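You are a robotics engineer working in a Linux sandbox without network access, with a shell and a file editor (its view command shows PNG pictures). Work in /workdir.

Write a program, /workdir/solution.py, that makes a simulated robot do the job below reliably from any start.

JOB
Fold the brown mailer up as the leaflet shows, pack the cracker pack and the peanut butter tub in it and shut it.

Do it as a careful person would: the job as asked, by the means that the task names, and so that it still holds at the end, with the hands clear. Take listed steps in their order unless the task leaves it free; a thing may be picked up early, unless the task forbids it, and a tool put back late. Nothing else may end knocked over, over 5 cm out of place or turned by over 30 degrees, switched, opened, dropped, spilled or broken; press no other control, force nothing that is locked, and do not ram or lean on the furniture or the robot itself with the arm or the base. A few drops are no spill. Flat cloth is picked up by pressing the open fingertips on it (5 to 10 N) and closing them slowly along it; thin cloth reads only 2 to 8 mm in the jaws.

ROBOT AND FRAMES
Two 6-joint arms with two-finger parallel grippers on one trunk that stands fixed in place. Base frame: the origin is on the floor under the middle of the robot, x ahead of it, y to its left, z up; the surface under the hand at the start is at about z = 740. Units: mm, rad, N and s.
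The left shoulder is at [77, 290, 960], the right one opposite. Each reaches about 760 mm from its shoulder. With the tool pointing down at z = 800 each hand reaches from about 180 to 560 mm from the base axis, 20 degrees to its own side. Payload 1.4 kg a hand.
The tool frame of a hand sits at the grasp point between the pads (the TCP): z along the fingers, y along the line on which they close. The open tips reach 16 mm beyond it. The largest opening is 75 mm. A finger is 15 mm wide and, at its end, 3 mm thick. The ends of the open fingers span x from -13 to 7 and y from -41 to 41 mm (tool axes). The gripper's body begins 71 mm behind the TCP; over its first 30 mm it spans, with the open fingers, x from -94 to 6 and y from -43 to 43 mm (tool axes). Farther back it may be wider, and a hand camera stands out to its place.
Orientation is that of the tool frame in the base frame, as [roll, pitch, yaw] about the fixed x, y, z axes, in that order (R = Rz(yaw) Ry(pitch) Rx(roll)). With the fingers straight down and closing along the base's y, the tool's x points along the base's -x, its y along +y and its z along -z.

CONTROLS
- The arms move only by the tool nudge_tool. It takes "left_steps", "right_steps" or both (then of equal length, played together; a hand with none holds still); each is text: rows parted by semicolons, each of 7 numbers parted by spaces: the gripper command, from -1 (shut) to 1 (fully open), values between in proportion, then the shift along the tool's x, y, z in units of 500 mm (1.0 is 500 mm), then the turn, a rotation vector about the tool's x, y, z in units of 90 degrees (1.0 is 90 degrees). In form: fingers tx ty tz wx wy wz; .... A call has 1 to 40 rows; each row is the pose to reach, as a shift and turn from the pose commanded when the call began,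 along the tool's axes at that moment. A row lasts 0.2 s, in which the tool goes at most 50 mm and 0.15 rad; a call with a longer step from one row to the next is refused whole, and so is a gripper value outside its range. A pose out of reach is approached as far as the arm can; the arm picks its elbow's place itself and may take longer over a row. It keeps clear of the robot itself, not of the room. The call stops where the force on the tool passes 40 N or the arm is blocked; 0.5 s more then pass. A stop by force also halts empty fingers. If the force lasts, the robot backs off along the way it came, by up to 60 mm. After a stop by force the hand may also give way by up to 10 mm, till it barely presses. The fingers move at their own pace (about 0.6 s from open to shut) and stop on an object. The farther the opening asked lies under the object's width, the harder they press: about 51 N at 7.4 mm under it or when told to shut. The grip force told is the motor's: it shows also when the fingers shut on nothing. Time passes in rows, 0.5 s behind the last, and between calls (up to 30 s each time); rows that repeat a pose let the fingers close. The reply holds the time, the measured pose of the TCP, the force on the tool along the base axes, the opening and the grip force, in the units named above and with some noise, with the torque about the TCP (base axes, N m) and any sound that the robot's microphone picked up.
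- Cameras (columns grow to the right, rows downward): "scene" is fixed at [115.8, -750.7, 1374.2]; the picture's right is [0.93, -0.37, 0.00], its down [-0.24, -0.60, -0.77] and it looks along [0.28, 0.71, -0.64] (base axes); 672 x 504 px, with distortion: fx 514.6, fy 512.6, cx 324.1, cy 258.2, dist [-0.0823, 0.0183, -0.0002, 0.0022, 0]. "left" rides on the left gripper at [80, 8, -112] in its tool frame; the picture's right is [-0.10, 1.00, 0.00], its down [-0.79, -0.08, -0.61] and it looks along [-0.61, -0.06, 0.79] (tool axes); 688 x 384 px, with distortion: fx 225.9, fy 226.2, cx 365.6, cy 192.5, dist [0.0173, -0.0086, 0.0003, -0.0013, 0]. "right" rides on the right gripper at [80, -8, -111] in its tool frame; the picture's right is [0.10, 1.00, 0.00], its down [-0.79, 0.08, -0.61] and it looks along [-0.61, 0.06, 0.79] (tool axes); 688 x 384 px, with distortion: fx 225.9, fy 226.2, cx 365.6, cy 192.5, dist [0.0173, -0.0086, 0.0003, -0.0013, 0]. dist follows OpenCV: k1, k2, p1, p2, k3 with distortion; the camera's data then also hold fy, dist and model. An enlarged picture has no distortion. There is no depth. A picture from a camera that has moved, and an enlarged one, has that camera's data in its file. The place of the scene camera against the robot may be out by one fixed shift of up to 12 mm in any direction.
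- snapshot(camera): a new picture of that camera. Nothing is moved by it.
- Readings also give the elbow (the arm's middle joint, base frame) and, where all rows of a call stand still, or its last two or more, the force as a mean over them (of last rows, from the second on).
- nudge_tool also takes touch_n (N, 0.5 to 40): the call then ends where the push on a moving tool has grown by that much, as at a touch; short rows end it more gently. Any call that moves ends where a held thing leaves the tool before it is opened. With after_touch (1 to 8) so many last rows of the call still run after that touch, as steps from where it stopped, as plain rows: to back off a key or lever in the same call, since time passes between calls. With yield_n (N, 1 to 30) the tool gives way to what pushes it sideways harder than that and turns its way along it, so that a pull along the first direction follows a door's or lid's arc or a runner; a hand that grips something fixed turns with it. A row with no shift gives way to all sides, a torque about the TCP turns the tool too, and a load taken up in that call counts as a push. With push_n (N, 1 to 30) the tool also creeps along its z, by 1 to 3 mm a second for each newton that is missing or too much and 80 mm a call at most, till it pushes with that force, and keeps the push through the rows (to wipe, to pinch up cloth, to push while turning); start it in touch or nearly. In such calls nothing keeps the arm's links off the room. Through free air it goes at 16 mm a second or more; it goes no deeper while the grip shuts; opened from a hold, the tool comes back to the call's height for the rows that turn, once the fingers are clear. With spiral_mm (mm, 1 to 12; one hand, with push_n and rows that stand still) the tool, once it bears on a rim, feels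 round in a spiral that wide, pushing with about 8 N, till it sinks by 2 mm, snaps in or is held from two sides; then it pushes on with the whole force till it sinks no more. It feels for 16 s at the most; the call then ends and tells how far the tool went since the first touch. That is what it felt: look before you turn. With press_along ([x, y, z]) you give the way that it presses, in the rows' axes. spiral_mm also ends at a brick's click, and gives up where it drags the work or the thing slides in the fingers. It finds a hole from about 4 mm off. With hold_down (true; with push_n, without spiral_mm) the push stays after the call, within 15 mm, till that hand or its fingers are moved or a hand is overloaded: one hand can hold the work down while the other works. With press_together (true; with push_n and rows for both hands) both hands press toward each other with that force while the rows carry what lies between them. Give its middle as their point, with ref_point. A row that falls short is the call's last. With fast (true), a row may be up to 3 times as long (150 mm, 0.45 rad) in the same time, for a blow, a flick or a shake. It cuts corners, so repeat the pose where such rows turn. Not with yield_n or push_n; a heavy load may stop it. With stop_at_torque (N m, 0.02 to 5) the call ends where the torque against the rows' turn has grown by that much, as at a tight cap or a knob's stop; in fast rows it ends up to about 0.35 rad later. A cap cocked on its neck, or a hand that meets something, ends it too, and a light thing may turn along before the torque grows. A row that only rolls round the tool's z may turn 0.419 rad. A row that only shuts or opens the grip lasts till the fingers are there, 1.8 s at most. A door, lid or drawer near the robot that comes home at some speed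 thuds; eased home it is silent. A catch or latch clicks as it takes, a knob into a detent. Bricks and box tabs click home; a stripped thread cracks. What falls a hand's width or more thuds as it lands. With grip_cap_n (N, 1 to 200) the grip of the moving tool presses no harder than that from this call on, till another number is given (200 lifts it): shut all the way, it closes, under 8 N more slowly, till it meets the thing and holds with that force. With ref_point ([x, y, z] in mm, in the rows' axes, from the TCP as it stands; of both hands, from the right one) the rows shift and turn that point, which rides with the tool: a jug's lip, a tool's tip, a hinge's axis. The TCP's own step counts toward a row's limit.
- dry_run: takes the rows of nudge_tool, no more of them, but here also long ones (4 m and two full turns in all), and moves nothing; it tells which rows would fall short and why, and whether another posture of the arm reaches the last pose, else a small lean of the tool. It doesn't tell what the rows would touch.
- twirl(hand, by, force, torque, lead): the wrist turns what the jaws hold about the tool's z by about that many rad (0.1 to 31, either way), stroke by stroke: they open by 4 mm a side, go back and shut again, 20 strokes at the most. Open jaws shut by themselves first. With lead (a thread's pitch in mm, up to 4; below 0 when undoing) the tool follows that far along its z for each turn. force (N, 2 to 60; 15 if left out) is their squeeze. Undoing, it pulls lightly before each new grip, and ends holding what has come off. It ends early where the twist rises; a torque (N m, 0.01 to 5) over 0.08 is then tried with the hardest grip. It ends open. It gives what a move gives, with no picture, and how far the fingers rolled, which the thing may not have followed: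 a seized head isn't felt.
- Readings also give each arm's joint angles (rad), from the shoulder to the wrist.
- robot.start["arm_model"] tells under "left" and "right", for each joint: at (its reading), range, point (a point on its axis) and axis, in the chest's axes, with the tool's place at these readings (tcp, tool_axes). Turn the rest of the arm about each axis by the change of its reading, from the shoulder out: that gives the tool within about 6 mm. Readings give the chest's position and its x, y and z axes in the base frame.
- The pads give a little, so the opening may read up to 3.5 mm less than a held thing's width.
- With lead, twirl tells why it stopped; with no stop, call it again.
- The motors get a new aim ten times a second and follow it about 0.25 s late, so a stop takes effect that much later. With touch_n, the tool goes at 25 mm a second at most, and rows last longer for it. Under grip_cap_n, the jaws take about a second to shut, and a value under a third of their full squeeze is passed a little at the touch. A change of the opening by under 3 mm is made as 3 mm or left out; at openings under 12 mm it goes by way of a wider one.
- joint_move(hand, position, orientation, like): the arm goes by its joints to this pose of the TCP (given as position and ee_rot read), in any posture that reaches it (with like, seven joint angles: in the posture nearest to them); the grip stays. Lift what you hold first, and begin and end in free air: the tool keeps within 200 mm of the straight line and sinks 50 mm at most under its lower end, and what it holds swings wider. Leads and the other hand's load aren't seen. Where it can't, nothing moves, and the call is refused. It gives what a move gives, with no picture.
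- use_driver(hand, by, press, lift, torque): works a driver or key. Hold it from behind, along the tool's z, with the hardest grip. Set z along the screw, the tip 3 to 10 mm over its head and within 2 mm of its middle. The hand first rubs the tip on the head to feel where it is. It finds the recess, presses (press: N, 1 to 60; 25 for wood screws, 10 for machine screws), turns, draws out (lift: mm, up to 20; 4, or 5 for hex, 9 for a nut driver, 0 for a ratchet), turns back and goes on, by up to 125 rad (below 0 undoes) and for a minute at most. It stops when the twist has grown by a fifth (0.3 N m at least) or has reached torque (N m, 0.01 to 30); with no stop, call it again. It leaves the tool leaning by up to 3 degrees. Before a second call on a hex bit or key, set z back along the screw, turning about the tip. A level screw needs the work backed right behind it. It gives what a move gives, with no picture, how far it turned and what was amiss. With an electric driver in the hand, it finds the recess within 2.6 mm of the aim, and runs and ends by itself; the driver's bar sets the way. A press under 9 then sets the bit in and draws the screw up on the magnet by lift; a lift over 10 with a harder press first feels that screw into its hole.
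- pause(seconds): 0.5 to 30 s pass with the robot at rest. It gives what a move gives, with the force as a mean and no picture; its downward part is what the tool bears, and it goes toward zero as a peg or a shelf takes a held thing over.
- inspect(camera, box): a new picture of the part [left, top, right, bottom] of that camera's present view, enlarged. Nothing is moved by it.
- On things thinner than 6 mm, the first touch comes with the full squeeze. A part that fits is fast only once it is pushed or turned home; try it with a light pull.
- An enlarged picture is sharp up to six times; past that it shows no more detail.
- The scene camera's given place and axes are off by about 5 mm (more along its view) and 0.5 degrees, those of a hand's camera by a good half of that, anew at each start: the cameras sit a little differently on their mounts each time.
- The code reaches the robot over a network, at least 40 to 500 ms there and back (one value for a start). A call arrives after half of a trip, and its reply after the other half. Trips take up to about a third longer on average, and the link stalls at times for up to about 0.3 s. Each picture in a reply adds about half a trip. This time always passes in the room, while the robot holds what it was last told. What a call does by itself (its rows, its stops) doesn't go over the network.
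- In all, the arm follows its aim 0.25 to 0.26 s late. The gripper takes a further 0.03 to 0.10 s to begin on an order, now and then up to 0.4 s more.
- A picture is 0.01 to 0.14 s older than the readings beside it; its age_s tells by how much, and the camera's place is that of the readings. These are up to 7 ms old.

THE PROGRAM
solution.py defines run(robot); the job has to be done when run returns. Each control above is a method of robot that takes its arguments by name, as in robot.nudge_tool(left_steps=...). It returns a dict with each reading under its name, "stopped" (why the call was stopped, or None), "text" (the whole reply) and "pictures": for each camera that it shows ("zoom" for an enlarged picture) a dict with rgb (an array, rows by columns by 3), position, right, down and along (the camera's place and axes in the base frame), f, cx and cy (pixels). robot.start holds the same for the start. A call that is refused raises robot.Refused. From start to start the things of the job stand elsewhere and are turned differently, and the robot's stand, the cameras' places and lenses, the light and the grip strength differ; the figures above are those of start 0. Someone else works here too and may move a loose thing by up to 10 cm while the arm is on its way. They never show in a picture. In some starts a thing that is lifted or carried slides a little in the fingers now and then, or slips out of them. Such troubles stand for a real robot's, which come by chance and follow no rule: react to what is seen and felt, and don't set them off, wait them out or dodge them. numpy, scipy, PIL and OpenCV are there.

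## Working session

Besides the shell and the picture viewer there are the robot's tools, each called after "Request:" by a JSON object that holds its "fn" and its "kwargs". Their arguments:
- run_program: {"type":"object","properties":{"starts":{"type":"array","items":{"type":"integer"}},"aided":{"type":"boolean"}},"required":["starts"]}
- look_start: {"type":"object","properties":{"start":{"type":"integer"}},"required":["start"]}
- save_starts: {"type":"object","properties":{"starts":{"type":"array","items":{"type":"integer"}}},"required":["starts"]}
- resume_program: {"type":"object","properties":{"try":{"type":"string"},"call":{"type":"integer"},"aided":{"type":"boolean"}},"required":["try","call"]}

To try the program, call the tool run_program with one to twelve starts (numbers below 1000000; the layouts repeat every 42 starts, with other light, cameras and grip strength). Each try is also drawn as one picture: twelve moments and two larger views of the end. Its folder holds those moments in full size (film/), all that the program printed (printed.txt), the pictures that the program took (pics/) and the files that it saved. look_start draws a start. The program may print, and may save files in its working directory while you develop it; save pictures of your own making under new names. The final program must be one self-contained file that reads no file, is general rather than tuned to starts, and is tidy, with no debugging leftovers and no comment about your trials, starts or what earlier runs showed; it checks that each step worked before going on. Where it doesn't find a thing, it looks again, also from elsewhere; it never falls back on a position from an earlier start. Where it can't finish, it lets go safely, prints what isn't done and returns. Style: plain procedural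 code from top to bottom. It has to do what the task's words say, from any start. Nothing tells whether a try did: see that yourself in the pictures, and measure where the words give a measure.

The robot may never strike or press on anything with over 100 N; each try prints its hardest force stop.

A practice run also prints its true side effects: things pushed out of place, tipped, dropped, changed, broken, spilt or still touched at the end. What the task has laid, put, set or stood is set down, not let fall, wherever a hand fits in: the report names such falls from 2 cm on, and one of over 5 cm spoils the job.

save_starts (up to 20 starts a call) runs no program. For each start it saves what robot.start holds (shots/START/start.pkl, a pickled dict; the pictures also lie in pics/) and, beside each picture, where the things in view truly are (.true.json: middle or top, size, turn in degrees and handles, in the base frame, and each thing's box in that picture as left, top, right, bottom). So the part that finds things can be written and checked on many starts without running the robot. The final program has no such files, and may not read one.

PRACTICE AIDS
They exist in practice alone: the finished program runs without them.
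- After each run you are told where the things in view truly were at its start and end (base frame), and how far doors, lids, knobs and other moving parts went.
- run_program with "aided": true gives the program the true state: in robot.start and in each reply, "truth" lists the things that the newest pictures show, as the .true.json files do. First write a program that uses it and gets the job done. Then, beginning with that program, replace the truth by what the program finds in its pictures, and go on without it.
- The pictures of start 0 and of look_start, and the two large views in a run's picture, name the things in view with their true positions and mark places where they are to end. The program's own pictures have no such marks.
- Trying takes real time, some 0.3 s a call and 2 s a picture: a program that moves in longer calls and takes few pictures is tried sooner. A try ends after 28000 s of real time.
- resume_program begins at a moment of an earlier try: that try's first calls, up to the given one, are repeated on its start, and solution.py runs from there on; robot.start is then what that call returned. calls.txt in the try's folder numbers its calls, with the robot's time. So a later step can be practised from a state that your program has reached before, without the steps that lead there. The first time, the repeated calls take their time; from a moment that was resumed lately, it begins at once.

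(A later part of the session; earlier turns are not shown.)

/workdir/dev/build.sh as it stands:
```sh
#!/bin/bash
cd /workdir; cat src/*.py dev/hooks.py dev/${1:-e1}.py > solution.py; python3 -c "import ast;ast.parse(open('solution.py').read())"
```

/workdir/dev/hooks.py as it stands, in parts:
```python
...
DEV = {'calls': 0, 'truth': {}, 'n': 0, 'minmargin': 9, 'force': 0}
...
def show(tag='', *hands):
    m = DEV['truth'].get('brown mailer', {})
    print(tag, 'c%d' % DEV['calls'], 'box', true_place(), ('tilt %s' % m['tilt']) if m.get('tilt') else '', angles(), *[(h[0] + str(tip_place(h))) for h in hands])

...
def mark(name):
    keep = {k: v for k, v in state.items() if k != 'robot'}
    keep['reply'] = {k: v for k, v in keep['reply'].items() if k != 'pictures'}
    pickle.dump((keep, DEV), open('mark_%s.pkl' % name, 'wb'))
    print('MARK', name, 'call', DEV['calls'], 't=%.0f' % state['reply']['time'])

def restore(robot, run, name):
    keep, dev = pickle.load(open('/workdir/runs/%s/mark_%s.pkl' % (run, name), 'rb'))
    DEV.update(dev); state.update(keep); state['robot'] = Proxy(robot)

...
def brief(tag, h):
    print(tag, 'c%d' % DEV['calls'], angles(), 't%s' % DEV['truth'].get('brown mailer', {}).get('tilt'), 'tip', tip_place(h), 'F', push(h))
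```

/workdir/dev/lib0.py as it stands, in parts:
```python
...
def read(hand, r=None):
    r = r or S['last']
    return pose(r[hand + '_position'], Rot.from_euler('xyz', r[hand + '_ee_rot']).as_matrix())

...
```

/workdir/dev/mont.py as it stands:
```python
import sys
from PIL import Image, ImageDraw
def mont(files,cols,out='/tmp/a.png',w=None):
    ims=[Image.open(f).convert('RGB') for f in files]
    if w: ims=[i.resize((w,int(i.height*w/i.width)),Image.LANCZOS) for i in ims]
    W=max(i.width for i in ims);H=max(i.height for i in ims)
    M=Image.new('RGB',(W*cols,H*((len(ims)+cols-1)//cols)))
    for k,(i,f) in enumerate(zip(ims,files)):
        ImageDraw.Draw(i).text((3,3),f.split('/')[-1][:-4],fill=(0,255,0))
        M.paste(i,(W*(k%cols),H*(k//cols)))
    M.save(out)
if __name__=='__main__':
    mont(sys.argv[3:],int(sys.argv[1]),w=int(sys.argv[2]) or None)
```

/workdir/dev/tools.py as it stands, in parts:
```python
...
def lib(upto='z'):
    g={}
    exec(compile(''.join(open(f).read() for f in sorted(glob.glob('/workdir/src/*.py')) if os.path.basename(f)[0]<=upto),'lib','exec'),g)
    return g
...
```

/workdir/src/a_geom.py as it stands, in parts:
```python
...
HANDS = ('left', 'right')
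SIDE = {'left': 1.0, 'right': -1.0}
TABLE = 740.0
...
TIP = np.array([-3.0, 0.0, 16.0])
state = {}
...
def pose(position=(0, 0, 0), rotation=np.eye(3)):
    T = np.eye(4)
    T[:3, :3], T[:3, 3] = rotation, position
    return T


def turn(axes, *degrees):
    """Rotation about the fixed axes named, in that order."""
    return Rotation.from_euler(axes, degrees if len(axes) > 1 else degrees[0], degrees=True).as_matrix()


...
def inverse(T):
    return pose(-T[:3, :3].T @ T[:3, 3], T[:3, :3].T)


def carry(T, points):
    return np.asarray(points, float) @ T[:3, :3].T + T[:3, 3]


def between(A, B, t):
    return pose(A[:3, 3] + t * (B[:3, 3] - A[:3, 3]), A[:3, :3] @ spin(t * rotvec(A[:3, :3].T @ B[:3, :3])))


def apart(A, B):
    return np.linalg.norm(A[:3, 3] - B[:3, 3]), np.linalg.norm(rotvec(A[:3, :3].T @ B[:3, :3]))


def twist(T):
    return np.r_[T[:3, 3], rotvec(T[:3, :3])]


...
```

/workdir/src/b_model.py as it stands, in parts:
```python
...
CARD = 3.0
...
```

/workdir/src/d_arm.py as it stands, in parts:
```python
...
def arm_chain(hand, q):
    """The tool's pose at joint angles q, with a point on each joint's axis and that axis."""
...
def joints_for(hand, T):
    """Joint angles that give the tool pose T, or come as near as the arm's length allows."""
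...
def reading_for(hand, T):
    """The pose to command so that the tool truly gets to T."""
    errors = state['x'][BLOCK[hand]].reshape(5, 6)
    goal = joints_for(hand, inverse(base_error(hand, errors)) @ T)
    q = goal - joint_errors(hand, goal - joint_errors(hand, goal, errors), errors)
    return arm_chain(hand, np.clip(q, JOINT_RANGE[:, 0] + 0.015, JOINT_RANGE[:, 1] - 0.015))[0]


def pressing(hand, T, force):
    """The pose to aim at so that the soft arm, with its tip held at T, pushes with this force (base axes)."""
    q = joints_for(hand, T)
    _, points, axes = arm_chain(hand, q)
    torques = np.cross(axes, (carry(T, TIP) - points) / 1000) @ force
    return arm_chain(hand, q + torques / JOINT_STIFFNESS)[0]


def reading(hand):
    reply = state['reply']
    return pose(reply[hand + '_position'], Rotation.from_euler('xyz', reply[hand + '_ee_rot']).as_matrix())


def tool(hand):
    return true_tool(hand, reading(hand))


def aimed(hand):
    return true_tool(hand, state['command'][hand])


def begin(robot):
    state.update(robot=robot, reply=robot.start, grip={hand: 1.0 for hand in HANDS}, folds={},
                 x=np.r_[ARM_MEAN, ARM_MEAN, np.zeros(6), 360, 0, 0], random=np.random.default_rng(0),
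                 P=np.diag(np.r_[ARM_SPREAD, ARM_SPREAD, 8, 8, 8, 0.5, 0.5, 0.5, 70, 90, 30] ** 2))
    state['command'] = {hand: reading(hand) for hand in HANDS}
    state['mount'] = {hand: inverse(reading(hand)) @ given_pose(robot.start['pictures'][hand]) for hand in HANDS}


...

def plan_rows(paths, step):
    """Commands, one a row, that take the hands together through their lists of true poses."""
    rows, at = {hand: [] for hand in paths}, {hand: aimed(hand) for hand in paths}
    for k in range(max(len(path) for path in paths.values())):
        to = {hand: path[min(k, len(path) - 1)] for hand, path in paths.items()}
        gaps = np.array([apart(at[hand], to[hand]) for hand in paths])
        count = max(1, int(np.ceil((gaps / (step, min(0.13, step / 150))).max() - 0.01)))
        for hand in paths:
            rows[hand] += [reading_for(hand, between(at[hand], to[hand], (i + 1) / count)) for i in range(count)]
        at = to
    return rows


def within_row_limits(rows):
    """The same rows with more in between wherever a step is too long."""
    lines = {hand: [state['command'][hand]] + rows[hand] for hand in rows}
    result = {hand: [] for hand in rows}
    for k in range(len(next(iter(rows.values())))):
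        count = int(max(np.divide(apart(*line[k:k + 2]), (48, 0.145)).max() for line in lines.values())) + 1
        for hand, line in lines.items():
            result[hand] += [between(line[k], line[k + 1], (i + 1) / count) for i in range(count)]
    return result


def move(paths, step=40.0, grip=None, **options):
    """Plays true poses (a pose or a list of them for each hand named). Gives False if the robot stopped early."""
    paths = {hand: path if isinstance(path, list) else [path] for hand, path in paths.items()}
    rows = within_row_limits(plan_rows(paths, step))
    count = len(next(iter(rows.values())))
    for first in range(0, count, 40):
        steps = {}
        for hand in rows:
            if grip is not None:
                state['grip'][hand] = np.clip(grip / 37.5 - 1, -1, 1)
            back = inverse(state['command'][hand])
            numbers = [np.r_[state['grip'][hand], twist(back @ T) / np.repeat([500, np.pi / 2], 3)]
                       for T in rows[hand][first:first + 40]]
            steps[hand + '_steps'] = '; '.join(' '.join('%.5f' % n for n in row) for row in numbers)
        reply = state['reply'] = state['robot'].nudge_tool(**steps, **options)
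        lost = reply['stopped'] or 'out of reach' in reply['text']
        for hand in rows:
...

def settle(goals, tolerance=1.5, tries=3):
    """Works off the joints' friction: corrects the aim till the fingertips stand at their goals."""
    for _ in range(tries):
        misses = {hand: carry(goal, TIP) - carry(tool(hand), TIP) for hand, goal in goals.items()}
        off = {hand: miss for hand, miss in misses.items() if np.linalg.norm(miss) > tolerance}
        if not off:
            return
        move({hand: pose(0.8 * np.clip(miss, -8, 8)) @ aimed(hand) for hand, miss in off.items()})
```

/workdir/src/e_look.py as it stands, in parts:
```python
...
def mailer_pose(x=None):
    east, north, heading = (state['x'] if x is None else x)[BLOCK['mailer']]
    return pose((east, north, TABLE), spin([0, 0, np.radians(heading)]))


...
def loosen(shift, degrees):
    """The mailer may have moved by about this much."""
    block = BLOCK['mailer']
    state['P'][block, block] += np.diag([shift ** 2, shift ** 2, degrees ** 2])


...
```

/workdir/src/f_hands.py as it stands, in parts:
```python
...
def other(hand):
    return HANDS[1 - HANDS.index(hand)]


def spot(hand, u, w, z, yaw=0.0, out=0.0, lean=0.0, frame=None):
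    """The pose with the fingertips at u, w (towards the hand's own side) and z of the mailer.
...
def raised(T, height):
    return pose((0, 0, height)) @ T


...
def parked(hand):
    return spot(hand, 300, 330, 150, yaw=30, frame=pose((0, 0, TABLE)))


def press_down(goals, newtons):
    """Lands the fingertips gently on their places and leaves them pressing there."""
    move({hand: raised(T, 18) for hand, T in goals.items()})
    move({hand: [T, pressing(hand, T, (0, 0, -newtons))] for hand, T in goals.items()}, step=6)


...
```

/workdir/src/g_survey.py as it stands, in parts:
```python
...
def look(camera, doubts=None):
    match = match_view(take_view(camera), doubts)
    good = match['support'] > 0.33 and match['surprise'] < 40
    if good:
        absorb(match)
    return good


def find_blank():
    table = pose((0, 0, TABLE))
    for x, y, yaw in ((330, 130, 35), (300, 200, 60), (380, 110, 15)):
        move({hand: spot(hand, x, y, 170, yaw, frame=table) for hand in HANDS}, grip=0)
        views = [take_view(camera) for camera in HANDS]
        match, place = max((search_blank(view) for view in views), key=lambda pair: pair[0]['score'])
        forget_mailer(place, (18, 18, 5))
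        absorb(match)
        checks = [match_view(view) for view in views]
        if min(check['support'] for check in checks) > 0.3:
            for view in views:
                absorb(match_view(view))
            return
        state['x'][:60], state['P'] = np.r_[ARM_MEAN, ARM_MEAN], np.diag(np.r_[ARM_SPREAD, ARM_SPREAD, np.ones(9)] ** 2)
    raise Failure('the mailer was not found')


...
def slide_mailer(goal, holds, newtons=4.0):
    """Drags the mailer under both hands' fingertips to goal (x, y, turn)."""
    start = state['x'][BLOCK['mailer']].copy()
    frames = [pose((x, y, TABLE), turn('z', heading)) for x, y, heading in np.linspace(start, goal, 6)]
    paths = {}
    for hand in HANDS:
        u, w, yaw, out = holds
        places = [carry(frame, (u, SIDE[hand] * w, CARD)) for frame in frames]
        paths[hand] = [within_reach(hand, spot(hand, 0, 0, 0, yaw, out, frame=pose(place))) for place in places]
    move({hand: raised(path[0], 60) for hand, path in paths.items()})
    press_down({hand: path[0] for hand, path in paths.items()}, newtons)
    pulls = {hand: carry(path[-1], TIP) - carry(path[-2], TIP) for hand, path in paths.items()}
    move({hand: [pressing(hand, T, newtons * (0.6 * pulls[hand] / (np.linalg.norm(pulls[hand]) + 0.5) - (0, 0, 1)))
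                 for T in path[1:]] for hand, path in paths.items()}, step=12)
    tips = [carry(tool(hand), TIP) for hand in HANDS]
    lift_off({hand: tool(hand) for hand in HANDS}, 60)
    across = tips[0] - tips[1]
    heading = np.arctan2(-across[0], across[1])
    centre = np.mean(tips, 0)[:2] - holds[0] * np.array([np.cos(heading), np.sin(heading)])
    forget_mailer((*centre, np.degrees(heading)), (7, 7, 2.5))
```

```bash
cd /workdir
python3 - <<'E'
s=open('/workdir/src/d_arm.py').read()
old=s[s.index("def plan_rows"):s.index("def settle")]
new='''def plan_rows(paths, step):
    """One command and opening a row, taking the hands together through their lists of true poses and openings."""
    rows = {hand: [(state['command'][hand], state['opening'][hand])] for hand in paths}
    at = {hand: (aimed(hand), state['opening'][hand]) for hand in paths}
    for k in range(max(len(path) for path in paths.values())):
        to = {hand: path[min(k, len(path) - 1)] for hand, path in paths.items()}
        gaps = np.array([apart(at[hand][0], to[hand][0]) for hand in paths])
        count = max(1, int(np.ceil((gaps / (step, min(0.13, step / 100))).max() - 0.01)))
        for share in np.arange(1, count + 1) / count:
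            goals = {hand: reading_for(hand, between(at[hand][0], to[hand][0], share)) for hand in paths}
            parts = int(max(np.divide(apart(rows[hand][-1][0], T), (48, 0.145)).max() for hand, T in goals.items())) + 1
            for hand, T in goals.items():
                opening = at[hand][1] + share * (to[hand][1] - at[hand][1])
                rows[hand] += [(between(rows[hand][-1][0], T, (i + 1) / parts), opening) for i in range(parts)]
        at = to
    return {hand: line[1:] for hand, line in rows.items()}


def with_openings(hand, path):
    """A pose, or a list of poses and (pose, opening) pairs, as a list of pairs."""
    opening, pairs = state['opening'][hand], []
    for item in path if isinstance(path, list) else [path]:
        T, opening = item if isinstance(item, tuple) else (item, opening)
        pairs.append((T, opening))
    return pairs


def move(paths, step=40.0, **options):
    """Plays a path for each hand named, in steps of so many millimetres. Gives False if the robot stopped early."""
    rows = plan_rows({hand: with_openings(hand, path) for hand, path in paths.items()}, step)
    for first in range(0, len(next(iter(rows.values()))), 40):
        steps = {}
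        for hand, line in rows.items():
            back = inverse(state['command'][hand])
            numbers = [np.r_[opening / 37.5 - 1, twist(back @ T) / np.repeat([500, np.pi / 2], 3)]
                       for T, opening in line[first:first + 40]]
            steps[hand + '_steps'] = '; '.join(' '.join('%.5f' % n for n in row) for row in numbers)
        reply = state['reply'] = state['robot'].nudge_tool(**steps, **options)
        for hand, line in rows.items():
            state['command'][hand], state['opening'][hand] = line[first:first + 40][-1]
        for hand in HANDS:
            if reply['stopped'] or hand + ' hand out of reach' in reply['text']:
                state['command'][hand] = reading(hand)
        if reply['stopped']:
            return False
    return True


def set_grip(hand, opening, newtons=200):
    """Opens or shuts a hand where it stands, and gives the opening that it then reads."""
    move({hand: [(aimed(hand), opening)] * 5}, grip_cap_n=newtons)
    return state['reply'][hand + '_opening']


'''
s=s.replace(old,new).replace("grip={hand: 1.0 for hand in HANDS}","opening={hand: 75.0 for hand in HANDS}")
open('/workdir/src/d_arm.py','w').write(s)
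s=open('/workdir/src/g_survey.py').read()
s=s.replace("move({hand: spot(hand, x, y, 170, yaw, frame=table) for hand in HANDS}, grip=0)","move({hand: (spot(hand, x, y, 170, yaw, frame=table), 0) for hand in HANDS})")
open('/workdir/src/g_survey.py','w').write(s)
s=open('/workdir/dev/hooks.py').read()
s=s.replace("DEV.update(dev); state.update(keep);","DEV.update(dev); state.update(keep); state.setdefault('opening', {h: 0. for h in HANDS});")
open('/workdir/dev/hooks.py','w').write(s)
s=open('/workdir/src/f_hands.py').read()
s=s[:s.index("def press_down")]+'''def backed(T, distance):
    return T @ pose((0, 0, -distance))


def pushing(hand, T, force):
    """The aim for pushing at T with a force given along u, w and z."""
    return pressing(hand, T, mailer_pose()[:3, :3] @ np.multiply(force, (1, SIDE[hand], 1)))


def press_down(goals, newtons):
    """Lands the fingertips gently on their places and leaves them pressing there."""
    move({hand: raised(T, 18) for hand, T in goals.items()}, step=25)
    move({hand: [T, pressing(hand, T, (0, 0, -newtons))] for hand, T in goals.items()}, step=6)


def lift_off(hands, height):
    move({hand: [tool(hand), raised(tool(hand), 12), raised(tool(hand), height)] for hand in hands}, step=20)
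'''
open('/workdir/src/f_hands.py','w').write(s)
s=open('/workdir/src/g_survey.py').read()
s=s.replace("lift_off({hand: tool(hand) for hand in HANDS}, 60)","lift_off(HANDS, 60)")
open('/workdir/src/g_survey.py','w').write(s)
E
cat > src/h_walls.py <<'E'

# ---------------------------------------------------------------- raising flat panels

def polar(radius, degrees):
    return radius * np.array([np.cos(np.radians(degrees)), np.sin(np.radians(degrees))])


def scoop(hand, at, edge, length):
    """Presses the side of the shut fingers against a flat panel's edge and carries it up by friction.

    at(s, z) is the hand's pose with its fingertips s out from the mailer's middle and z high. Gives a function for
    the aim at any angle and radius about the panel's crease, or None if the edge slipped off.
    """
    inward = carry(at(0, 0), TIP) - carry(at(1, 0), TIP)

    def aim(s, z, side, down):
        return pressing(hand, at(s, z), side * inward - (0, 0, down))

    def place():
        offset = carry(tool(hand), TIP) - carry(at(0, 0), TIP)
        return np.array([-offset @ inward, offset[2]])

    def around(degrees, radius, newtons=0.0):
        return aim(*(polar(radius, degrees) + crease), *polar(newtons, degrees))

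    move({hand: at(edge + 14, 16)}, step=25)
    move({hand: [aim(edge + 14, 0, 0, 3), aim(edge, 0, 7, 3)]}, step=6)
    crease = place() - (length, 0)
    if abs(place()[0] - edge) > 11:
        return None
    move({hand: [around(degrees, length, 7) for degrees in (0, 10, 20, 30, 40, 50)]}, step=6)
    return around if np.linalg.norm(place() - crease) > length - 9 else None


def tip_over(around, length):
    """From the edge of a half raised panel down onto its face."""
    return [around(60, length, 5), around(70, length - 6, 3), around(80, length - 12, 1)]


def fold_back_ear(hand):
    """Folds a back ear right over onto its wall, from where it springs back to upright."""
    holder, hold = other(hand), spot(other(hand), 95, 40, CARD, 10, 35)
    move({holder: (raised(hold, 80), 0), hand: (spot(hand, 95, 185, 80), 0)})
    look(hand)
    press_down({holder: hold}, 20)
    around = scoop(hand, lambda w, z: spot(hand, 95, w, z), 166.5, 61.5)
    if around:
        flat = spot(hand, 95, 60, 6)
        move({hand: tip_over(around, 61.5) + [around(degrees, 45) for degrees in range(95, 160, 15)]
              + [flat, pushing(hand, flat, (0, 0, -4))]}, step=7)
        move({hand: [flat, spot(hand, 95, 62, 40), spot(hand, 95, 75, 85)]}, step=15)
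    else:
        lift_off([hand], 80)
    lift_off([holder], 85)


def on_back_ear(hand, degrees, lean):
    """The hand astride a back ear, with the back wall at this angle."""
    u, z = polar(56, degrees + 42) + (66.5, 1.5)
    return spot(hand, u, 105, z, lean=lean)
E
cat > dev/e1.py <<'E'

def run(robot):
    restore(robot,'014_start16','flat'); DEV['quiet']=1
    for h in ('right','left'):
        fold_back_ear(h); show(h); state['folds'][h+' back ear']=91
    mark('ears')
    h='left'; o='right'
    H=spot(o,0,10,3,90,20)
    move({o:(raised(H,90),50),h:(raised(on_back_ear(h,0,0),55),36)}); DEV['quiet']=0
    look(h,{'left back ear':8,'right back ear':8}); look(o,{'left back ear':8,'right back ear':8})
    press_down({o:H},22)
    move({h:on_back_ear(h,0,0)},step=15); settle({h:on_back_ear(h,0,0)})
    print(set_grip(h,0,4), state['reply']['left_grip_force'])
    for a in (15,30,50,70,90,100,110):
        move({h:on_back_ear(h,a,min(a,90)/4)},step=6); brief('a %d'%a,h)
    show()
    mark('b90')
    set_grip(h,36); brief('open',h)
    move({h:raised(aimed(h),60)},step=15); lift_off([o],100); show('away')
    mark('pre')
E
dev/build.sh
```

```text
(no output)
```

Request:
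{"fn": "resume_program", "kwargs": {"try": "014_start16", "call": 25, "aided": true}}

```text
start 16: the program ran to its end; ended at 110 s after 39 calls; force stops 1, the hardest at 40 N; side effects: none; picture: runs/027_start16/film.png
truly, at the start (base frame, mm): brown mailer middle [317.0, -63.0, 741.0], turned -121.0 degrees; cracker pack middle [428.0, -468.0, 749.0], turned 176.0 degrees; brown mailer inside top [321.0, -65.0, 743.0], turned -121.0 degrees; peanut butter tub middle [460.0, 274.0, 752.0], turned -111.0 degrees; brown mailer left front ear middle [302.0, 104.0, 741.0], turned to -0.0 degrees (shut 90.0, open 0.0); brown mailer left outer wall middle [392.0, 60.0, 741.0], turned to 0.0 degrees (shut 90.0, open 0.0); brown mailer left wall top middle [411.0, 92.0, 741.0], turned to 0.0 degrees (shut 90.0, open 0.0); brown mailer left inner wall middle [431.0, 124.0, 741.0], turned to 0.0 degrees (shut 90.0, open 0.0); brown mailer front wall middle [231.0, -10.0, 741.0], turned to 0.0 degrees (shut 90.0, open 0.0); brown mailer right outer wall middle [243.0, -185.0, 741.0], turned to 0.0 degrees (shut 90.0, open 0.0); brown mailer right back ear middle [333.0, -230.0, 741.0], turned to 0.0 degrees (shut 90.0, open 0.0); brown mailer left back ear middle [473.0, 1.0, 741.0], turned to 0.0 degrees (shut 90.0, open 0.0); brown mailer right wall top middle [223.0, -217.0, 741.0], turned to 0.0 degrees (shut 90.0, open 0.0); brown mailer right inner wall middle [204.0, -249.0, 741.0], turned to 0.0 degrees (shut 90.0, open 0.0); brown mailer right front ear middle [162.0, -126.0, 741.0], turned to -0.0 degrees (shut 90.0, open 0.0); brown mailer back wall middle [404.0, -115.0, 741.0], turned to -0.0 degrees (shut 90.0, open 0.0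)
truly, at the end (base frame, mm): brown mailer middle [331.0, -41.0, 742.0], turned -96.0 degrees; cracker pack middle [428.0, -468.0, 749.0], turned 176.0 degrees; brown mailer inside top [335.0, -41.0, 743.0], turned -96.0 degrees; peanut butter tub middle [460.0, 274.0, 752.0], turned -111.0 degrees; brown mailer left back ear middle [435.0, 53.0, 778.0], turned to 90.7 degrees (shut 90.0, open 0.0); brown mailer left outer wall middle [347.0, 101.0, 742.0], turned to 0.0 degrees (shut 90.0, open 0.0); brown mailer back wall middle [431.0, -52.0, 748.0], turned to 11.7 degrees (shut 90.0, open 0.0); brown mailer front wall middle [231.0, -29.0, 742.0], turned to 0.0 degrees (shut 90.0, open 0.0); brown mailer left wall top middle [351.0, 139.0, 742.0], turned to 0.3 degrees (shut 90.0, open 0.0); brown mailer right outer wall middle [315.0, -183.0, 742.0], turned to 0.0 degrees (shut 90.0, open 0.0); brown mailer right back ear middle [411.0, -160.0, 777.0], turned to 80.6 degrees (shut 90.0, open 0.0); brown mailer left inner wall middle [355.0, 176.0, 742.0], turned to -0.0 degrees (shut 90.0, open 0.0); brown mailer right front ear middle [217.0, -164.0, 742.0], turned to 0.0 degrees (shut 90.0, open 0.0); brown mailer left front ear middle [247.0, 105.0, 742.0], turned to 0.0 degrees (shut 90.0, open 0.0); brown mailer right wall top middle [311.0, -220.0, 742.0], turned to 0.1 degrees (shut 90.0, open 0.0); brown mailer left lid wing middle [542.0, 59.0, 766.0], turned to 0.0 degrees (shut 90.0, open 0.0)
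truly, parts that move: brown mailer left front ear turns from 90 (shut) to 0 (open) degrees: -0 at the start, -0 to -0 on the way, 0 at the end; brown mailer left outer wall turns from 90 (shut) to 0 (open) degrees: 0 at the start, 0 to 0 on the way, 0 at the end; brown mailer left wall top turns from 90 (shut) to 0 (open) degrees: 0 at the start, 0 to 0.3 on the way, 0.3 at the end; brown mailer left inner wall turns from 90 (shut) to 0 (open) degrees: 0 at the start, 0 to 0 on the way, -0 at the end; brown mailer front wall turns from 90 (shut) to 0 (open) degrees: 0 at the start, 0 to 0 on the way, 0 at the end; brown mailer right outer wall turns from 90 (shut) to 0 (open) degrees: 0 at the start, 0 to 0 on the way, 0 at the end; brown mailer right back ear turns from 90 (shut) to 0 (open) degrees: 0 at the start, 0 to 172 on the way, 80.6 at the end; brown mailer left back ear turns from 90 (shut) to 0 (open) degrees: 0 at the start, 0 to 172 on the way, 90.7 at the end
right c35 box [332. -42.  -7.]  rbe=91
left c45 box [332. -42.  -7.]  lbe=91 rbe=81
MARK ears call 45 t=83
  look 47 left ok sup 0.65 surp 3 est-true [-3.9  3.4  0.8] lbe=90(91) rbe=78(81)
  look 48 right ok sup 0.46 surp 0 est-true [-3.9  3.4  0.8] lbe=89(91) rbe=78(81)
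2.7 8.0
a 15 c55 B=4 lbe=90 rbe=81 t0 tip [103.5 103.4  40. ] F [-1.2  0.5  2.3]
a 30 c56 B=10 lbe=90 rbe=81 t0 tip [ 98.3 104.   44. ] F [-2.9  0.6  4.6]
a 50 c57 B=19 lbe=90 rbe=81 t0 tip [ 86.4 105.   48.5] F [-5.2  0.6  7.1]
a 70 c58 B=32 lbe=90 rbe=81 t0 tip [ 73.  104.8  53.9] F [-5.5  0.   4.2]
a 90 c59 B=42 lbe=91 rbe=81 t0 tip [ 62.6 103.5  54.8] F [-5.  -0.8  0.4]
a 100 c60 B=43 lbe=91 rbe=81 t0 tip [ 61.2 102.7  53.9] F [-4.2 -1.5 -2.7]
a 110 c61 B=41 lbe=92 rbe=81 t0 tip [ 61.8 102.2  51.6] F [-3.4 -2.4 -5.8]
 c61 box [331. -41.  -6.]  B=41 lbe=92 rbe=81
MARK b90 call 61 t=107
  STOP call 62 stopped in row 1 (right hand): the force on the tool passed its limit at 40 N (the readings are from after the stop); the commanded pose is now the me
open c62 B=11 lbe=91 rbe=81 t0 tip [ 47.1 102.8  42.8] F [0. 0. 0.]
  STOP call 63 stopped in row 4 (left hand): the arm was blocked (arm near the other arm); the commanded pose is now the measured one
  REACH call 64 ['right hand out of reach, approached as far as the arm can: row 3 (row 3: the arm would meet the other arm; short by 14.0 mm and 0.0 rad)']
away c64 box [331. -41.  -6.]  B=12 lbe=91 rbe=81
MARK pre call 64 t=110
```

```bash
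cd /workdir; python3 dev/draw.py 027 57,61 lft 0.8; cp /tmp/a.png /tmp/b.png; ls runs/027_start16/film; python3 dev/mont.py 2 630 runs/027_start16/film/1[01]*.png; python3 -c "
from PIL import Image
a=Image.open('/tmp/b.png');b=Image.open('/tmp/a.png').crop((0,0,1260,330));m=Image.new('RGB',(1260,930));m.paste(a,(0,0));m.paste(b,(0,600));m.save('/tmp/a.png')"
```

```text
00_35s.png
01_44s.png
02_52s.png
03_63s.png
04_68s.png
05_74s.png
06_81s.png
07_86s.png
08_91s.png
09_103s.png
10_109s.png
11_110s.png
```

View /tmp/a.png

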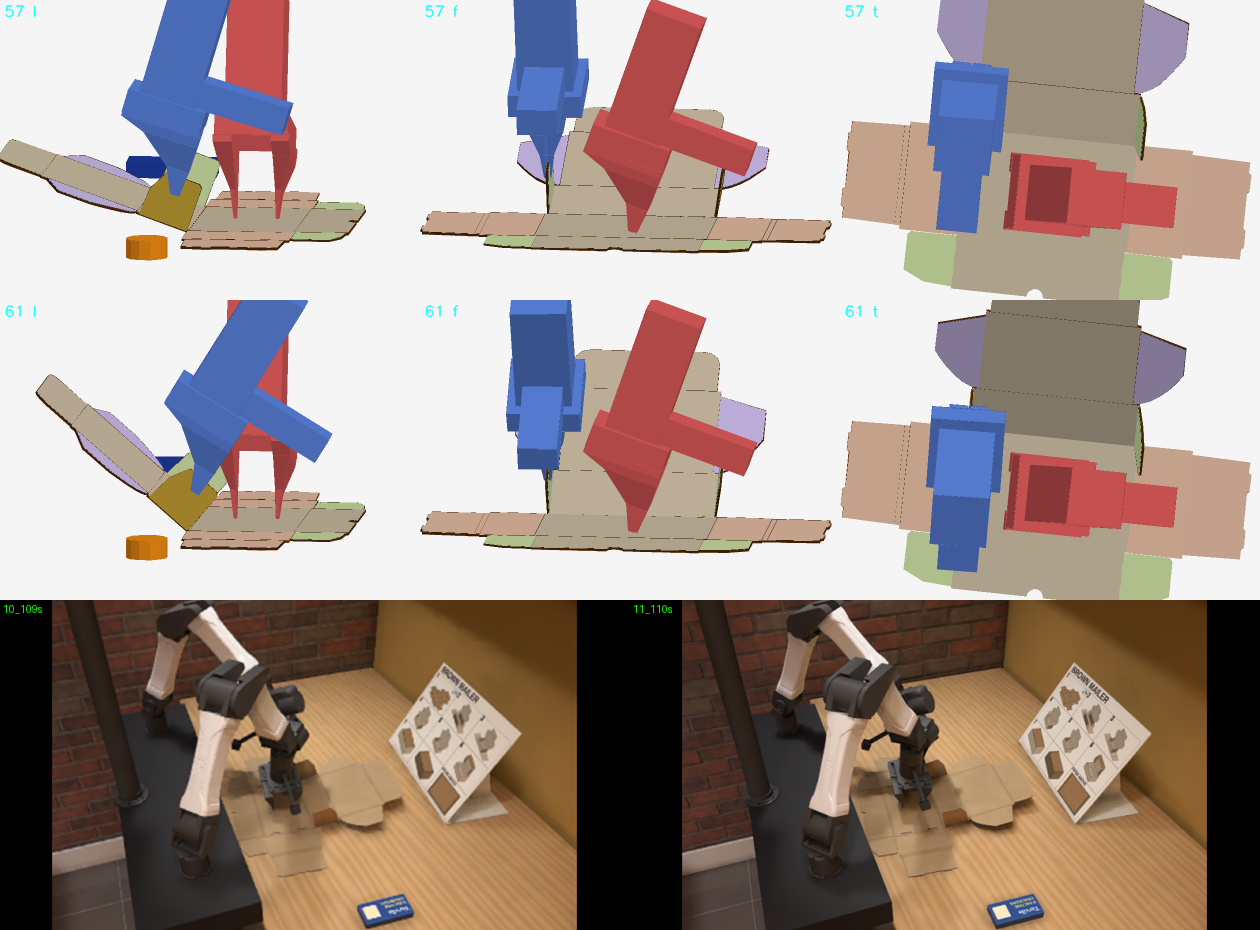

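```bash
cd /workdir; python3 - <<'E'
s=open('/workdir/src/h_walls.py').read()
s=s[:s.index("def fold_back_ear")]+'''def fold_back_ear(hand):
    """Folds a back ear right over onto its wall, from where it springs back to upright."""
    holder, hold = other(hand), spot(other(hand), 95, 18, CARD, 10, 22)
    move({holder: (raised(hold, 80), 0), hand: (spot(hand, 95, 185, 80), 0)})
    look(hand)
    press_down({holder: hold}, 18)
    around = scoop(hand, lambda w, z: spot(hand, 95, w, z, out=np.interp(w, (60, 110), (15, 0))), 166.5, 61.5)
    if around:
        flat = spot(hand, 95, 62, 6, out=15)
        move({hand: tip_over(around, 61.5) + [around(degrees, 45) for degrees in range(95, 160, 15)]
              + [flat, pushing(hand, flat, (0, 0, -4))]}, step=7)
        move({hand: [flat, spot(hand, 95, 64, 40, out=10), spot(hand, 95, 80, 85)]}, step=15)
    else:
        lift_off([hand], 80)
    lift_off([holder], 85)


def about_back_crease(T, degrees):
    crease = mailer_pose() @ pose((66.5, 0, CARD / 2))
    return crease @ pose(rotation=turn('y', -degrees)) @ inverse(crease) @ T


def on_back_ear(hand, wall, lean):
    """The hand astride a back ear, with the back wall at this angle."""
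    u, z = polar(54, wall + 46) + (66.5, 1.5)
    return spot(hand, u, 105, z, lean=lean)


def take_back_ear(hand, lean):
    wall = state['folds'].get('back', 0.0)
    grasp = on_back_ear(hand, wall, lean)
    move({hand: (about_back_crease(backed(on_back_ear(hand, 0, 0), 0), 0) if False else raised(grasp, 50), 36)})
    move({hand: grasp}, step=15)
    settle({hand: grasp})
    return set_grip(hand, 0) > 1.2


def turn_back_wall(hand, degrees, newtons):
    """Turns the wall by the ear that the hand holds; the table keeps the floor from turning along."""
    start, change = tool(hand), degrees - state['folds'].get('back', 0.0)
    move({hand: [pressing(hand, about_back_crease(start, angle), (0, 0, -newtons))
                 for angle in np.linspace(0, change + 3, 9)]}, step=6)
    state['folds']['back'] = degrees
'''
open('/workdir/src/h_walls.py','w').write(s)
E
cat > dev/e1.py <<'E'

def run(robot):
    restore(robot,'014_start16','flat'); DEV['quiet']=1
    for h in ('right','left'):
        fold_back_ear(h); show(h); state['folds'][h+' back ear']=91
    mark('ears')
    h='left'; o='right'; DEV['quiet']=0
    move({k:(spot(k,90,125,110),36) for k in HANDS})
    D={'left back ear':8,'right back ear':8}
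    look(h,D); look(o,D)
    print(take_back_ear(h,-10)); brief('took',h)
    turn_back_wall(h,50,5); brief('50',h); show()
    loosen(4,3); look(o,{**D,'back':8})
    print(take_back_ear(o,0)); brief('took',o)
    set_grip(h,36); brief('open',o)
    move({h:[backed(aimed(h),45),spot(h,0,200,100,0,10,10)]},step=20)
    turn_back_wall(o,90,5); brief('90',o); show()
    loosen(4,3); look(h,{**D,'back':8})
    mark('b90')
    T=aimed(o); move({o:pose((50,0,0))@T},step=8); show('slid')
    set_grip(o,36); brief('open',o)
    move({o:[backed(aimed(o),45),spot(o,0,200,100,0,10,10)]},step=20); show('away')
    mark('pre')
E
dev/build.sh
```

```text
(no output)
```

Request:
{"fn": "resume_program", "kwargs": {"try": "014_start16", "call": 25, "aided": true}}

```text
start 16: the program ran to its end; ended at 115 s after 42 calls; force stops 0; side effects: none; picture: runs/028_start16/film.png
truly, at the start (base frame, mm): brown mailer middle [317.0, -63.0, 741.0], turned -121.0 degrees; cracker pack middle [428.0, -468.0, 749.0], turned 176.0 degrees; brown mailer inside top [321.0, -65.0, 743.0], turned -121.0 degrees; peanut butter tub middle [460.0, 274.0, 752.0], turned -111.0 degrees; brown mailer left front ear middle [302.0, 104.0, 741.0], turned to -0.0 degrees (shut 90.0, open 0.0); brown mailer left outer wall middle [392.0, 60.0, 741.0], turned to 0.0 degrees (shut 90.0, open 0.0); brown mailer left wall top middle [411.0, 92.0, 741.0], turned to 0.0 degrees (shut 90.0, open 0.0); brown mailer left inner wall middle [431.0, 124.0, 741.0], turned to 0.0 degrees (shut 90.0, open 0.0); brown mailer front wall middle [231.0, -10.0, 741.0], turned to 0.0 degrees (shut 90.0, open 0.0); brown mailer right outer wall middle [243.0, -185.0, 741.0], turned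 to 0.0 degrees (shut 90.0, open 0.0); brown mailer right back ear middle [333.0, -230.0, 741.0], turned to 0.0 degrees (shut 90.0, open 0.0); brown mailer left back ear middle [473.0, 1.0, 741.0], turned to 0.0 degrees (shut 90.0, open 0.0); brown mailer right wall top middle [223.0, -217.0, 741.0], turned to 0.0 degrees (shut 90.0, open 0.0); brown mailer right inner wall middle [204.0, -249.0, 741.0], turned to 0.0 degrees (shut 90.0, open 0.0); brown mailer right front ear middle [162.0, -126.0, 741.0], turned to -0.0 degrees (shut 90.0, open 0.0); brown mailer back wall middle [404.0, -115.0, 741.0], turned to -0.0 degrees (shut 90.0, open 0.0)
truly, at the end (base frame, mm): brown mailer middle [363.0, -48.0, 742.0], turned -89.0 degrees; cracker pack middle [428.0, -468.0, 749.0], turned 176.0 degrees; brown mailer inside top [367.0, -48.0, 743.0], turned -89.0 degrees; peanut butter tub middle [460.0, 274.0, 752.0], turned -111.0 degrees; brown mailer left inner wall middle [359.0, 170.0, 742.0], turned to -0.0 degrees (shut 90.0, open 0.0); brown mailer left wall top middle [360.0, 133.0, 742.0], turned to 0.3 degrees (shut 90.0, open 0.0); brown mailer right front ear middle [266.0, -185.0, 742.0], turned to 0.0 degrees (shut 90.0, open 0.0); brown mailer left outer wall middle [361.0, 95.0, 741.0], turned to -0.0 degrees (shut 90.0, open 0.0); brown mailer right wall top middle [366.0, -229.0, 742.0], turned to 0.1 degrees (shut 90.0, open 0.0); brown mailer right inner wall middle [367.0, -266.0, 742.0], turned to -0.0 degrees (shut 90.0, open 0.0); brown mailer right outer wall middle [366.0, -191.0, 741.0], turned to -0.0 degrees (shut 90.0, open 0.0); brown mailer left back ear middle [437.0, 59.0, 785.0], turned to 88.8 degrees (shut 90.0, open 0.0);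 brown mailer left front ear middle [261.0, 85.0, 742.0], turned to 0.0 degrees (shut 90.0, open 0.0); brown mailer right back ear middle [441.0, -151.0, 785.0], turned to 90.7 degrees (shut 90.0, open 0.0); brown mailer left lid wing middle [538.0, 78.0, 819.0], turned to 0.1 degrees (shut 90.0, open 0.0); brown mailer front wall middle [262.0, -50.0, 742.0], turned to 0.1 degrees (shut 90.0, open 0.0)
truly, parts that move: brown mailer left front ear turns from 90 (shut) to 0 (open) degrees: -0 at the start, -0 to -0 on the way, 0 at the end; brown mailer left outer wall turns from 90 (shut) to 0 (open) degrees: 0 at the start, 0 to 0 on the way, -0 at the end; brown mailer left wall top turns from 90 (shut) to 0 (open) degrees: 0 at the start, 0 to 0.3 on the way, 0.3 at the end; brown mailer left inner wall turns from 90 (shut) to 0 (open) degrees: 0 at the start, 0 to 0 on the way, -0 at the end; brown mailer front wall turns from 90 (shut) to 0 (open) degrees: 0 at the start, 0 to 0.1 on the way, 0.1 at the end; brown mailer right outer wall turns from 90 (shut) to 0 (open) degrees: 0 at the start, 0 to 0.1 on the way, -0 at the end; brown mailer right back ear turns from 90 (shut) to 0 (open) degrees: 0 at the start, 0 to 172 on the way, 90.7 at the end; brown mailer left back ear turns from 90 (shut) to 0 (open) degrees: 0 at the start, 0 to 172 on the way, 88.8 at the end
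right c35 box [332. -42.  -7.]  rbe=91
left c45 box [332. -42.  -7.]  lbe=92 rbe=91
MARK ears call 45 t=82
  look 47 left ok sup 0.64 surp 1 est-true [-3.9  3.6  0.8] lbe=91(92) rbe=91(91)
  look 48 right ok sup 0.61 surp 0 est-true [-3.8  3.6  0.8] lbe=91(92) rbe=90(91)
  LIMIT call 49 left [0.51, 1.28, 0.38, 1.64, 1.5, 0.39] in take_back_ear 857
  LIMIT call 50 left [0.51, 1.37, 0.38, 1.55, 1.5, 0.39] in take_back_ear 858
  LIMIT call 52 left [0.51, 1.33, 0.46, 1.5, 1.5, 0.39] in settle 540
True
took c54 lbe=89 rbe=91 t0 tip [101.2 106.8  41.9] F [-0.8  0.5 -3.2]
50 c55 B=52 lbe=89 rbe=91 t0 tip [ 51.1 106.2  52.5] F [ 1.4 -0.  -5.1]
 c55 box [332. -41.  -7.]  B=52 lbe=89 rbe=91
  look 56 right ok sup 0.68 surp 0 est-true [-3.8  3.   1. ] lbe=86(89) rbe=90(91) B=53(52)
True
took c60 B=52 lbe=89 rbe=90 t0 tip [ 58.2 104.2  54.7] F [-0.1  0.1 -1.4]
open c61 B=52 lbe=89 rbe=90 t0 tip [ 58.2 104.2  54.7] F [-0.1  0.1 -1.4]
  REACH call 63 ["right hand out of reach, approached as far as the arm can: row 18 (row 18: the arm would meet the robot's body; short by 4.0 mm and 0.052 rad)"]
90 c63 B=89 lbe=89 rbe=90 t0 tip [ 26.3 105.3  39.3] F [ 0. -0.  0.]
 c63 box [332. -42.  -7.]  B=89 lbe=89 rbe=90
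  look 64 left ok sup 0.69 surp 0 est-true [-5.9  4.8  0.7] lbe=90(89) rbe=90(90) B=89(89)
MARK b90 call 64 t=108
slid c65 box [365. -48.   1.]  B=90 lbe=89 rbe=98
open c66 B=35 lbe=89 rbe=91 t0 tip [ 65.3 107.9  24.8] F [-1.4  0.1  5.9]
away c67 box [363. -48.   1.]  B~35 lbe=89 rbe=91
MARK pre call 67 t=115
```

```bash
cd /workdir; cat > dev/e1.py <<'E'
import re
def dry(h, poses):
    back=inverse(state['command'][h])
    rows='; '.join(' '.join('%.5f'%n for n in np.r_[-1,twist(back@T)/np.repeat([500,np.pi/2],3)]) for T in poses)
    return state['robot'].robot.dry_run(**{h+'_steps':rows})['text']

def run(robot):
    restore(robot,'028_start16','pre')
    table=pose((0,0,TABLE)); h='right'
    move({'left':parked('left')})
    first=True
    for yaw,out,lean in ((0,0,0),(90,0,0),(90,25,0),(90,0,-15),(0,0,30),(0,0,40),(0,0,55),(0,30,30),(0,60,0),(0,90,0)):
        line=[]
        for y,z in ((30,5),(105,5),(105,45),(105,110),(250,45),(100,220)):
            xs=np.arange(420,130,-10)
            t=dry(h,[spot(h,x,y,z,yaw,out,lean,table) for x in xs])
            if first: print(t[:600]); first=False
            m=re.search(r'rows? (\d+)[^\n]{0,90}',t)
            line.append('%d%s'%(xs[int(m.group(1))-1],'b' if 'body' in m.group(0) else '?') if m else '-')
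        print(yaw,out,lean,line)
E
dev/build.sh
```

```text
(no output)
```

Request:
{"fn": "resume_program", "kwargs": {"try": "028_start16", "call": 67}}

```text
start 16: the program ran to its end; ended at 121 s after 61 calls; force stops 0; side effects: none; picture: runs/029_start16/film.png
truly, at the start (base frame, mm): brown mailer middle [317.0, -63.0, 741.0], turned -121.0 degrees; cracker pack middle [428.0, -468.0, 749.0], turned 176.0 degrees; brown mailer inside top [321.0, -65.0, 743.0], turned -121.0 degrees; peanut butter tub middle [460.0, 274.0, 752.0], turned -111.0 degrees; brown mailer left front ear middle [302.0, 104.0, 741.0], turned to -0.0 degrees (shut 90.0, open 0.0); brown mailer left outer wall middle [392.0, 60.0, 741.0], turned to 0.0 degrees (shut 90.0, open 0.0); brown mailer left wall top middle [411.0, 92.0, 741.0], turned to 0.0 degrees (shut 90.0, open 0.0); brown mailer left inner wall middle [431.0, 124.0, 741.0], turned to 0.0 degrees (shut 90.0, open 0.0); brown mailer front wall middle [231.0, -10.0, 741.0], turned to 0.0 degrees (shut 90.0, open 0.0); brown mailer right outer wall middle [243.0, -185.0, 741.0], turned to 0.0 degrees (shut 90.0, open 0.0); brown mailer right back ear middle [333.0, -230.0, 741.0], turned to 0.0 degrees (shut 90.0, open 0.0); brown mailer left back ear middle [473.0, 1.0, 741.0], turned to 0.0 degrees (shut 90.0, open 0.0); brown mailer right wall top middle [223.0, -217.0, 741.0], turned to 0.0 degrees (shut 90.0, open 0.0); brown mailer right inner wall middle [204.0, -249.0, 741.0], turned to 0.0 degrees (shut 90.0, open 0.0); brown mailer right front ear middle [162.0, -126.0, 741.0], turned to -0.0 degrees (shut 90.0, open 0.0); brown mailer back wall middle [404.0, -115.0, 741.0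], turned to -0.0 degrees (shut 90.0, open 0.0)
truly, at the end (base frame, mm): brown mailer middle [363.0, -48.0, 742.0], turned -89.0 degrees; cracker pack middle [428.0, -468.0, 749.0], turned 176.0 degrees; brown mailer inside top [367.0, -48.0, 743.0], turned -89.0 degrees; peanut butter tub middle [460.0, 274.0, 752.0], turned -111.0 degrees; brown mailer right front ear middle [266.0, -185.0, 742.0], turned to 0.0 degrees (shut 90.0, open 0.0); brown mailer right wall top middle [366.0, -229.0, 742.0], turned to 0.1 degrees (shut 90.0, open 0.0); brown mailer right inner wall middle [367.0, -266.0, 742.0], turned to -0.0 degrees (shut 90.0, open 0.0); brown mailer right outer wall middle [366.0, -191.0, 741.0], turned to -0.0 degrees (shut 90.0, open 0.0); brown mailer right back ear middle [441.0, -151.0, 785.0], turned to 90.7 degrees (shut 90.0, open 0.0); brown mailer front wall middle [262.0, -50.0, 742.0], turned to 0.1 degrees (shut 90.0, open 0.0); brown mailer left inner wall middle [359.0, 170.0, 742.0], turned to -0.0 degrees (shut 90.0, open 0.0); brown mailer left wall top middle [360.0, 133.0, 742.0], turned to 0.3 degrees (shut 90.0, open 0.0); brown mailer right lid wing middle [542.0, -168.0, 819.0], turned to 0.1 degrees (shut 90.0, open 0.0); brown mailer back wall middle [458.0, -46.0, 762.0], turned to 35.4 degrees (shut 90.0, open 0.0); brown mailer left outer wall middle [361.0, 95.0, 741.0], turned to -0.0 degrees (shut 90.0, open 0.0); brown mailer left front ear middle [261.0, 85.0, 742.0], turned to 0.0 degrees (shut 90.0, open 0.0)
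truly, parts that move: brown mailer left front ear turns from 90 (shut) to 0 (open) degrees: -0 at the start, -0 to -0 on the way, 0 at the end; brown mailer left outer wall turns from 90 (shut) to 0 (open) degrees: 0 at the start, 0 to 0 on the way, -0 at the end; brown mailer left wall top turns from 90 (shut) to 0 (open) degrees: 0 at the start, 0 to 0.3 on the way, 0.3 at the end; brown mailer left inner wall turns from 90 (shut) to 0 (open) degrees: 0 at the start, 0 to 0 on the way, -0 at the end; brown mailer front wall turns from 90 (shut) to 0 (open) degrees: 0 at the start, 0 to 0.1 on the way, 0.1 at the end; brown mailer right outer wall turns from 90 (shut) to 0 (open) degrees: 0 at the start, 0 to 0.1 on the way, -0 at the end; brown mailer right back ear turns from 90 (shut) to 0 (open) degrees: 0 at the start, 0 to 172 on the way, 90.7 at the end; brown mailer left back ear turns from 90 (shut) to 0 (open) degrees: 0 at the start, 0 to 172 on the way, 88.8 at the end
right hand would fall short: row 24, 25, 26, 27, 28, 29 (row 24: the arm would meet the robot's body; short by 4.0 mm and 0.0 rad; no clear posture reaches the last pose from here)
0 0 0 ['190b', '180b', '180b', '180b', '210b', '420?']
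90 0 0 ['220b', '220b', '210b', '190b', '210b', '-']
90 25 0 ['220b', '220b', '210b', '190b', '210b', '-']
90 0 -15 ['200b', '200b', '190b', '190b', '190b', '420?']
0 0 30 ['330?', '330?', '330?', '190b', '330?', '-']
0 0 40 ['340?', '340?', '340?', '190b', '340?', '-']
0 0 55 ['320?', '310?', '350?', '340?', '350?', '140b']
0 30 30 ['330?', '330?', '330?', '200b', '330?', '-']
0 60 0 ['280?', '280?', '270?', '180b', '270?', '-']
0 90 0 ['370?', '150b', '240b', '270?', '420?', '190b']
```

```bash
cd /workdir; python3 - <<'E'
import sys; sys.path.insert(0,'/workdir/dev')
from tools import *
g=lib('f'); globals().update(g)
table=pose((0,0,TABLE))
for lean,x,y,z in ((30,330,105,45),(40,340,105,45),(40,340,30,5),(55,350,105,45),(55,310,105,5),(55,340,105,110),(30,190,105,110),(0,180,105,45),(0,190,30,5),(0,210,250,45)):
    T=spot('right',x,y,z,0,0,lean,table); q=joints_for('right',T); p=arm_chain('right',q)[1]
    print(lean,x,y,z,q.round(2).tolist(),'elbow',p[2].round(),'j4',p[3].round(),'wrist',p[4].round(),'cam',carry(T,(90,0,-115)).round())
for x,y,z in ((220,105,5),(210,105,45),(190,105,110)):
    T=spot('right',x,y,z,90,0,0,table); q=joints_for('right',T); p=arm_chain('right',q)[1]
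    print(x,y,z,q.round(2).tolist(),'elbow',p[2].round(),'j4',p[3].round(),'wrist',p[4].round(),'cam',carry(T,(90,0,-115)).round())
E
```

```text
30 330 105 45 [0.74, 0.26, 2.37, 0.11, 1.91, 0.67] elbow [ 125. -241. 1215.] j4 [ 253. -125. 1031.] wrist [ 274. -105.  963.] cam [ 184. -105.  852.]
40 340 105 45 [0.79, 0.25, 2.48, -0.13, 2.04, 0.66] elbow [ 120. -240. 1216.] j4 [ 228. -132. 1015.] wrist [ 254. -105.  951.] cam [ 185. -105.  826.]
40 340 30 5 [0.95, 0.55, 2.23, -0.09, 2.12, 0.82] elbow [ 152. -172. 1185.] j4 [235. -56. 977.] wrist [254. -30. 911.] cam [185. -30. 786.]
55 350 105 45 [0.87, 0.33, 2.65, -0.58, 2.25, 0.6] elbow [ 128. -219. 1210.] j4 [ 192. -143.  978.] wrist [ 224. -105.  923.] cam [ 189. -105.  784.]
55 310 105 5 [1.0, 0.5, 2.72, -0.74, 2.33, 0.73] elbow [ 139. -176. 1191.] j4 [ 160. -143.  942.] wrist [ 184. -105.  883.] cam [ 149. -105.  744.]
55 340 105 110 [0.9, 0.01, 2.6, -0.19, 2.27, 0.63] elbow [  74. -282. 1224.] j4 [ 184. -143. 1044.] wrist [ 214. -105.  988.] cam [ 179. -105.  849.]
30 190 105 110 [1.21, -0.19, 2.49, 0.64, 2.06, 1.16] elbow [  50. -327. 1219.] j4 [ 129. -119. 1101.] wrist [ 134. -105. 1028.] cam [  44. -105.  917.]
0 180 105 45 [0.88, 0.2, 2.39, 0.55, 1.57, 0.88] elbow [ 107. -243. 1219.] j4 [ 221. -105. 1041.] wrist [ 221. -105.  967.] cam [  87. -105.  916.]
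0 190 30 5 [1.01, 0.52, 2.13, 0.49, 1.57, 1.01] elbow [ 141. -172. 1189.] j4 [ 231.  -30. 1001.] wrist [231. -30. 927.] cam [ 97. -30. 876.]
0 210 250 45 [0.26, 0.01, 2.61, 0.52, 1.57, 0.26] elbow [  83. -294. 1224.] j4 [ 251. -250. 1041.] wrist [ 251. -250.  967.] cam [ 117. -250.  916.]
220 105 5 [0.98, 0.43, 2.29, 0.42, 1.57, -0.6] elbow [ 133. -193. 1200.] j4 [ 220.  -64. 1001.] wrist [220. -64. 927.] cam [ 220. -198.  876.]
210 105 45 [1.0, 0.29, 2.27, 0.58, 1.57, -0.57] elbow [ 111. -220. 1213.] j4 [ 210.  -64. 1041.] wrist [210. -64. 967.] cam [ 210. -198.  916.]
190 105 110 [1.07, 0.1, 2.19, 0.85, 1.57, -0.5] elbow [  82. -260. 1223.] j4 [ 190.  -64. 1106.] wrist [ 190.  -64. 1032.] cam [ 190. -198.  981.]
```

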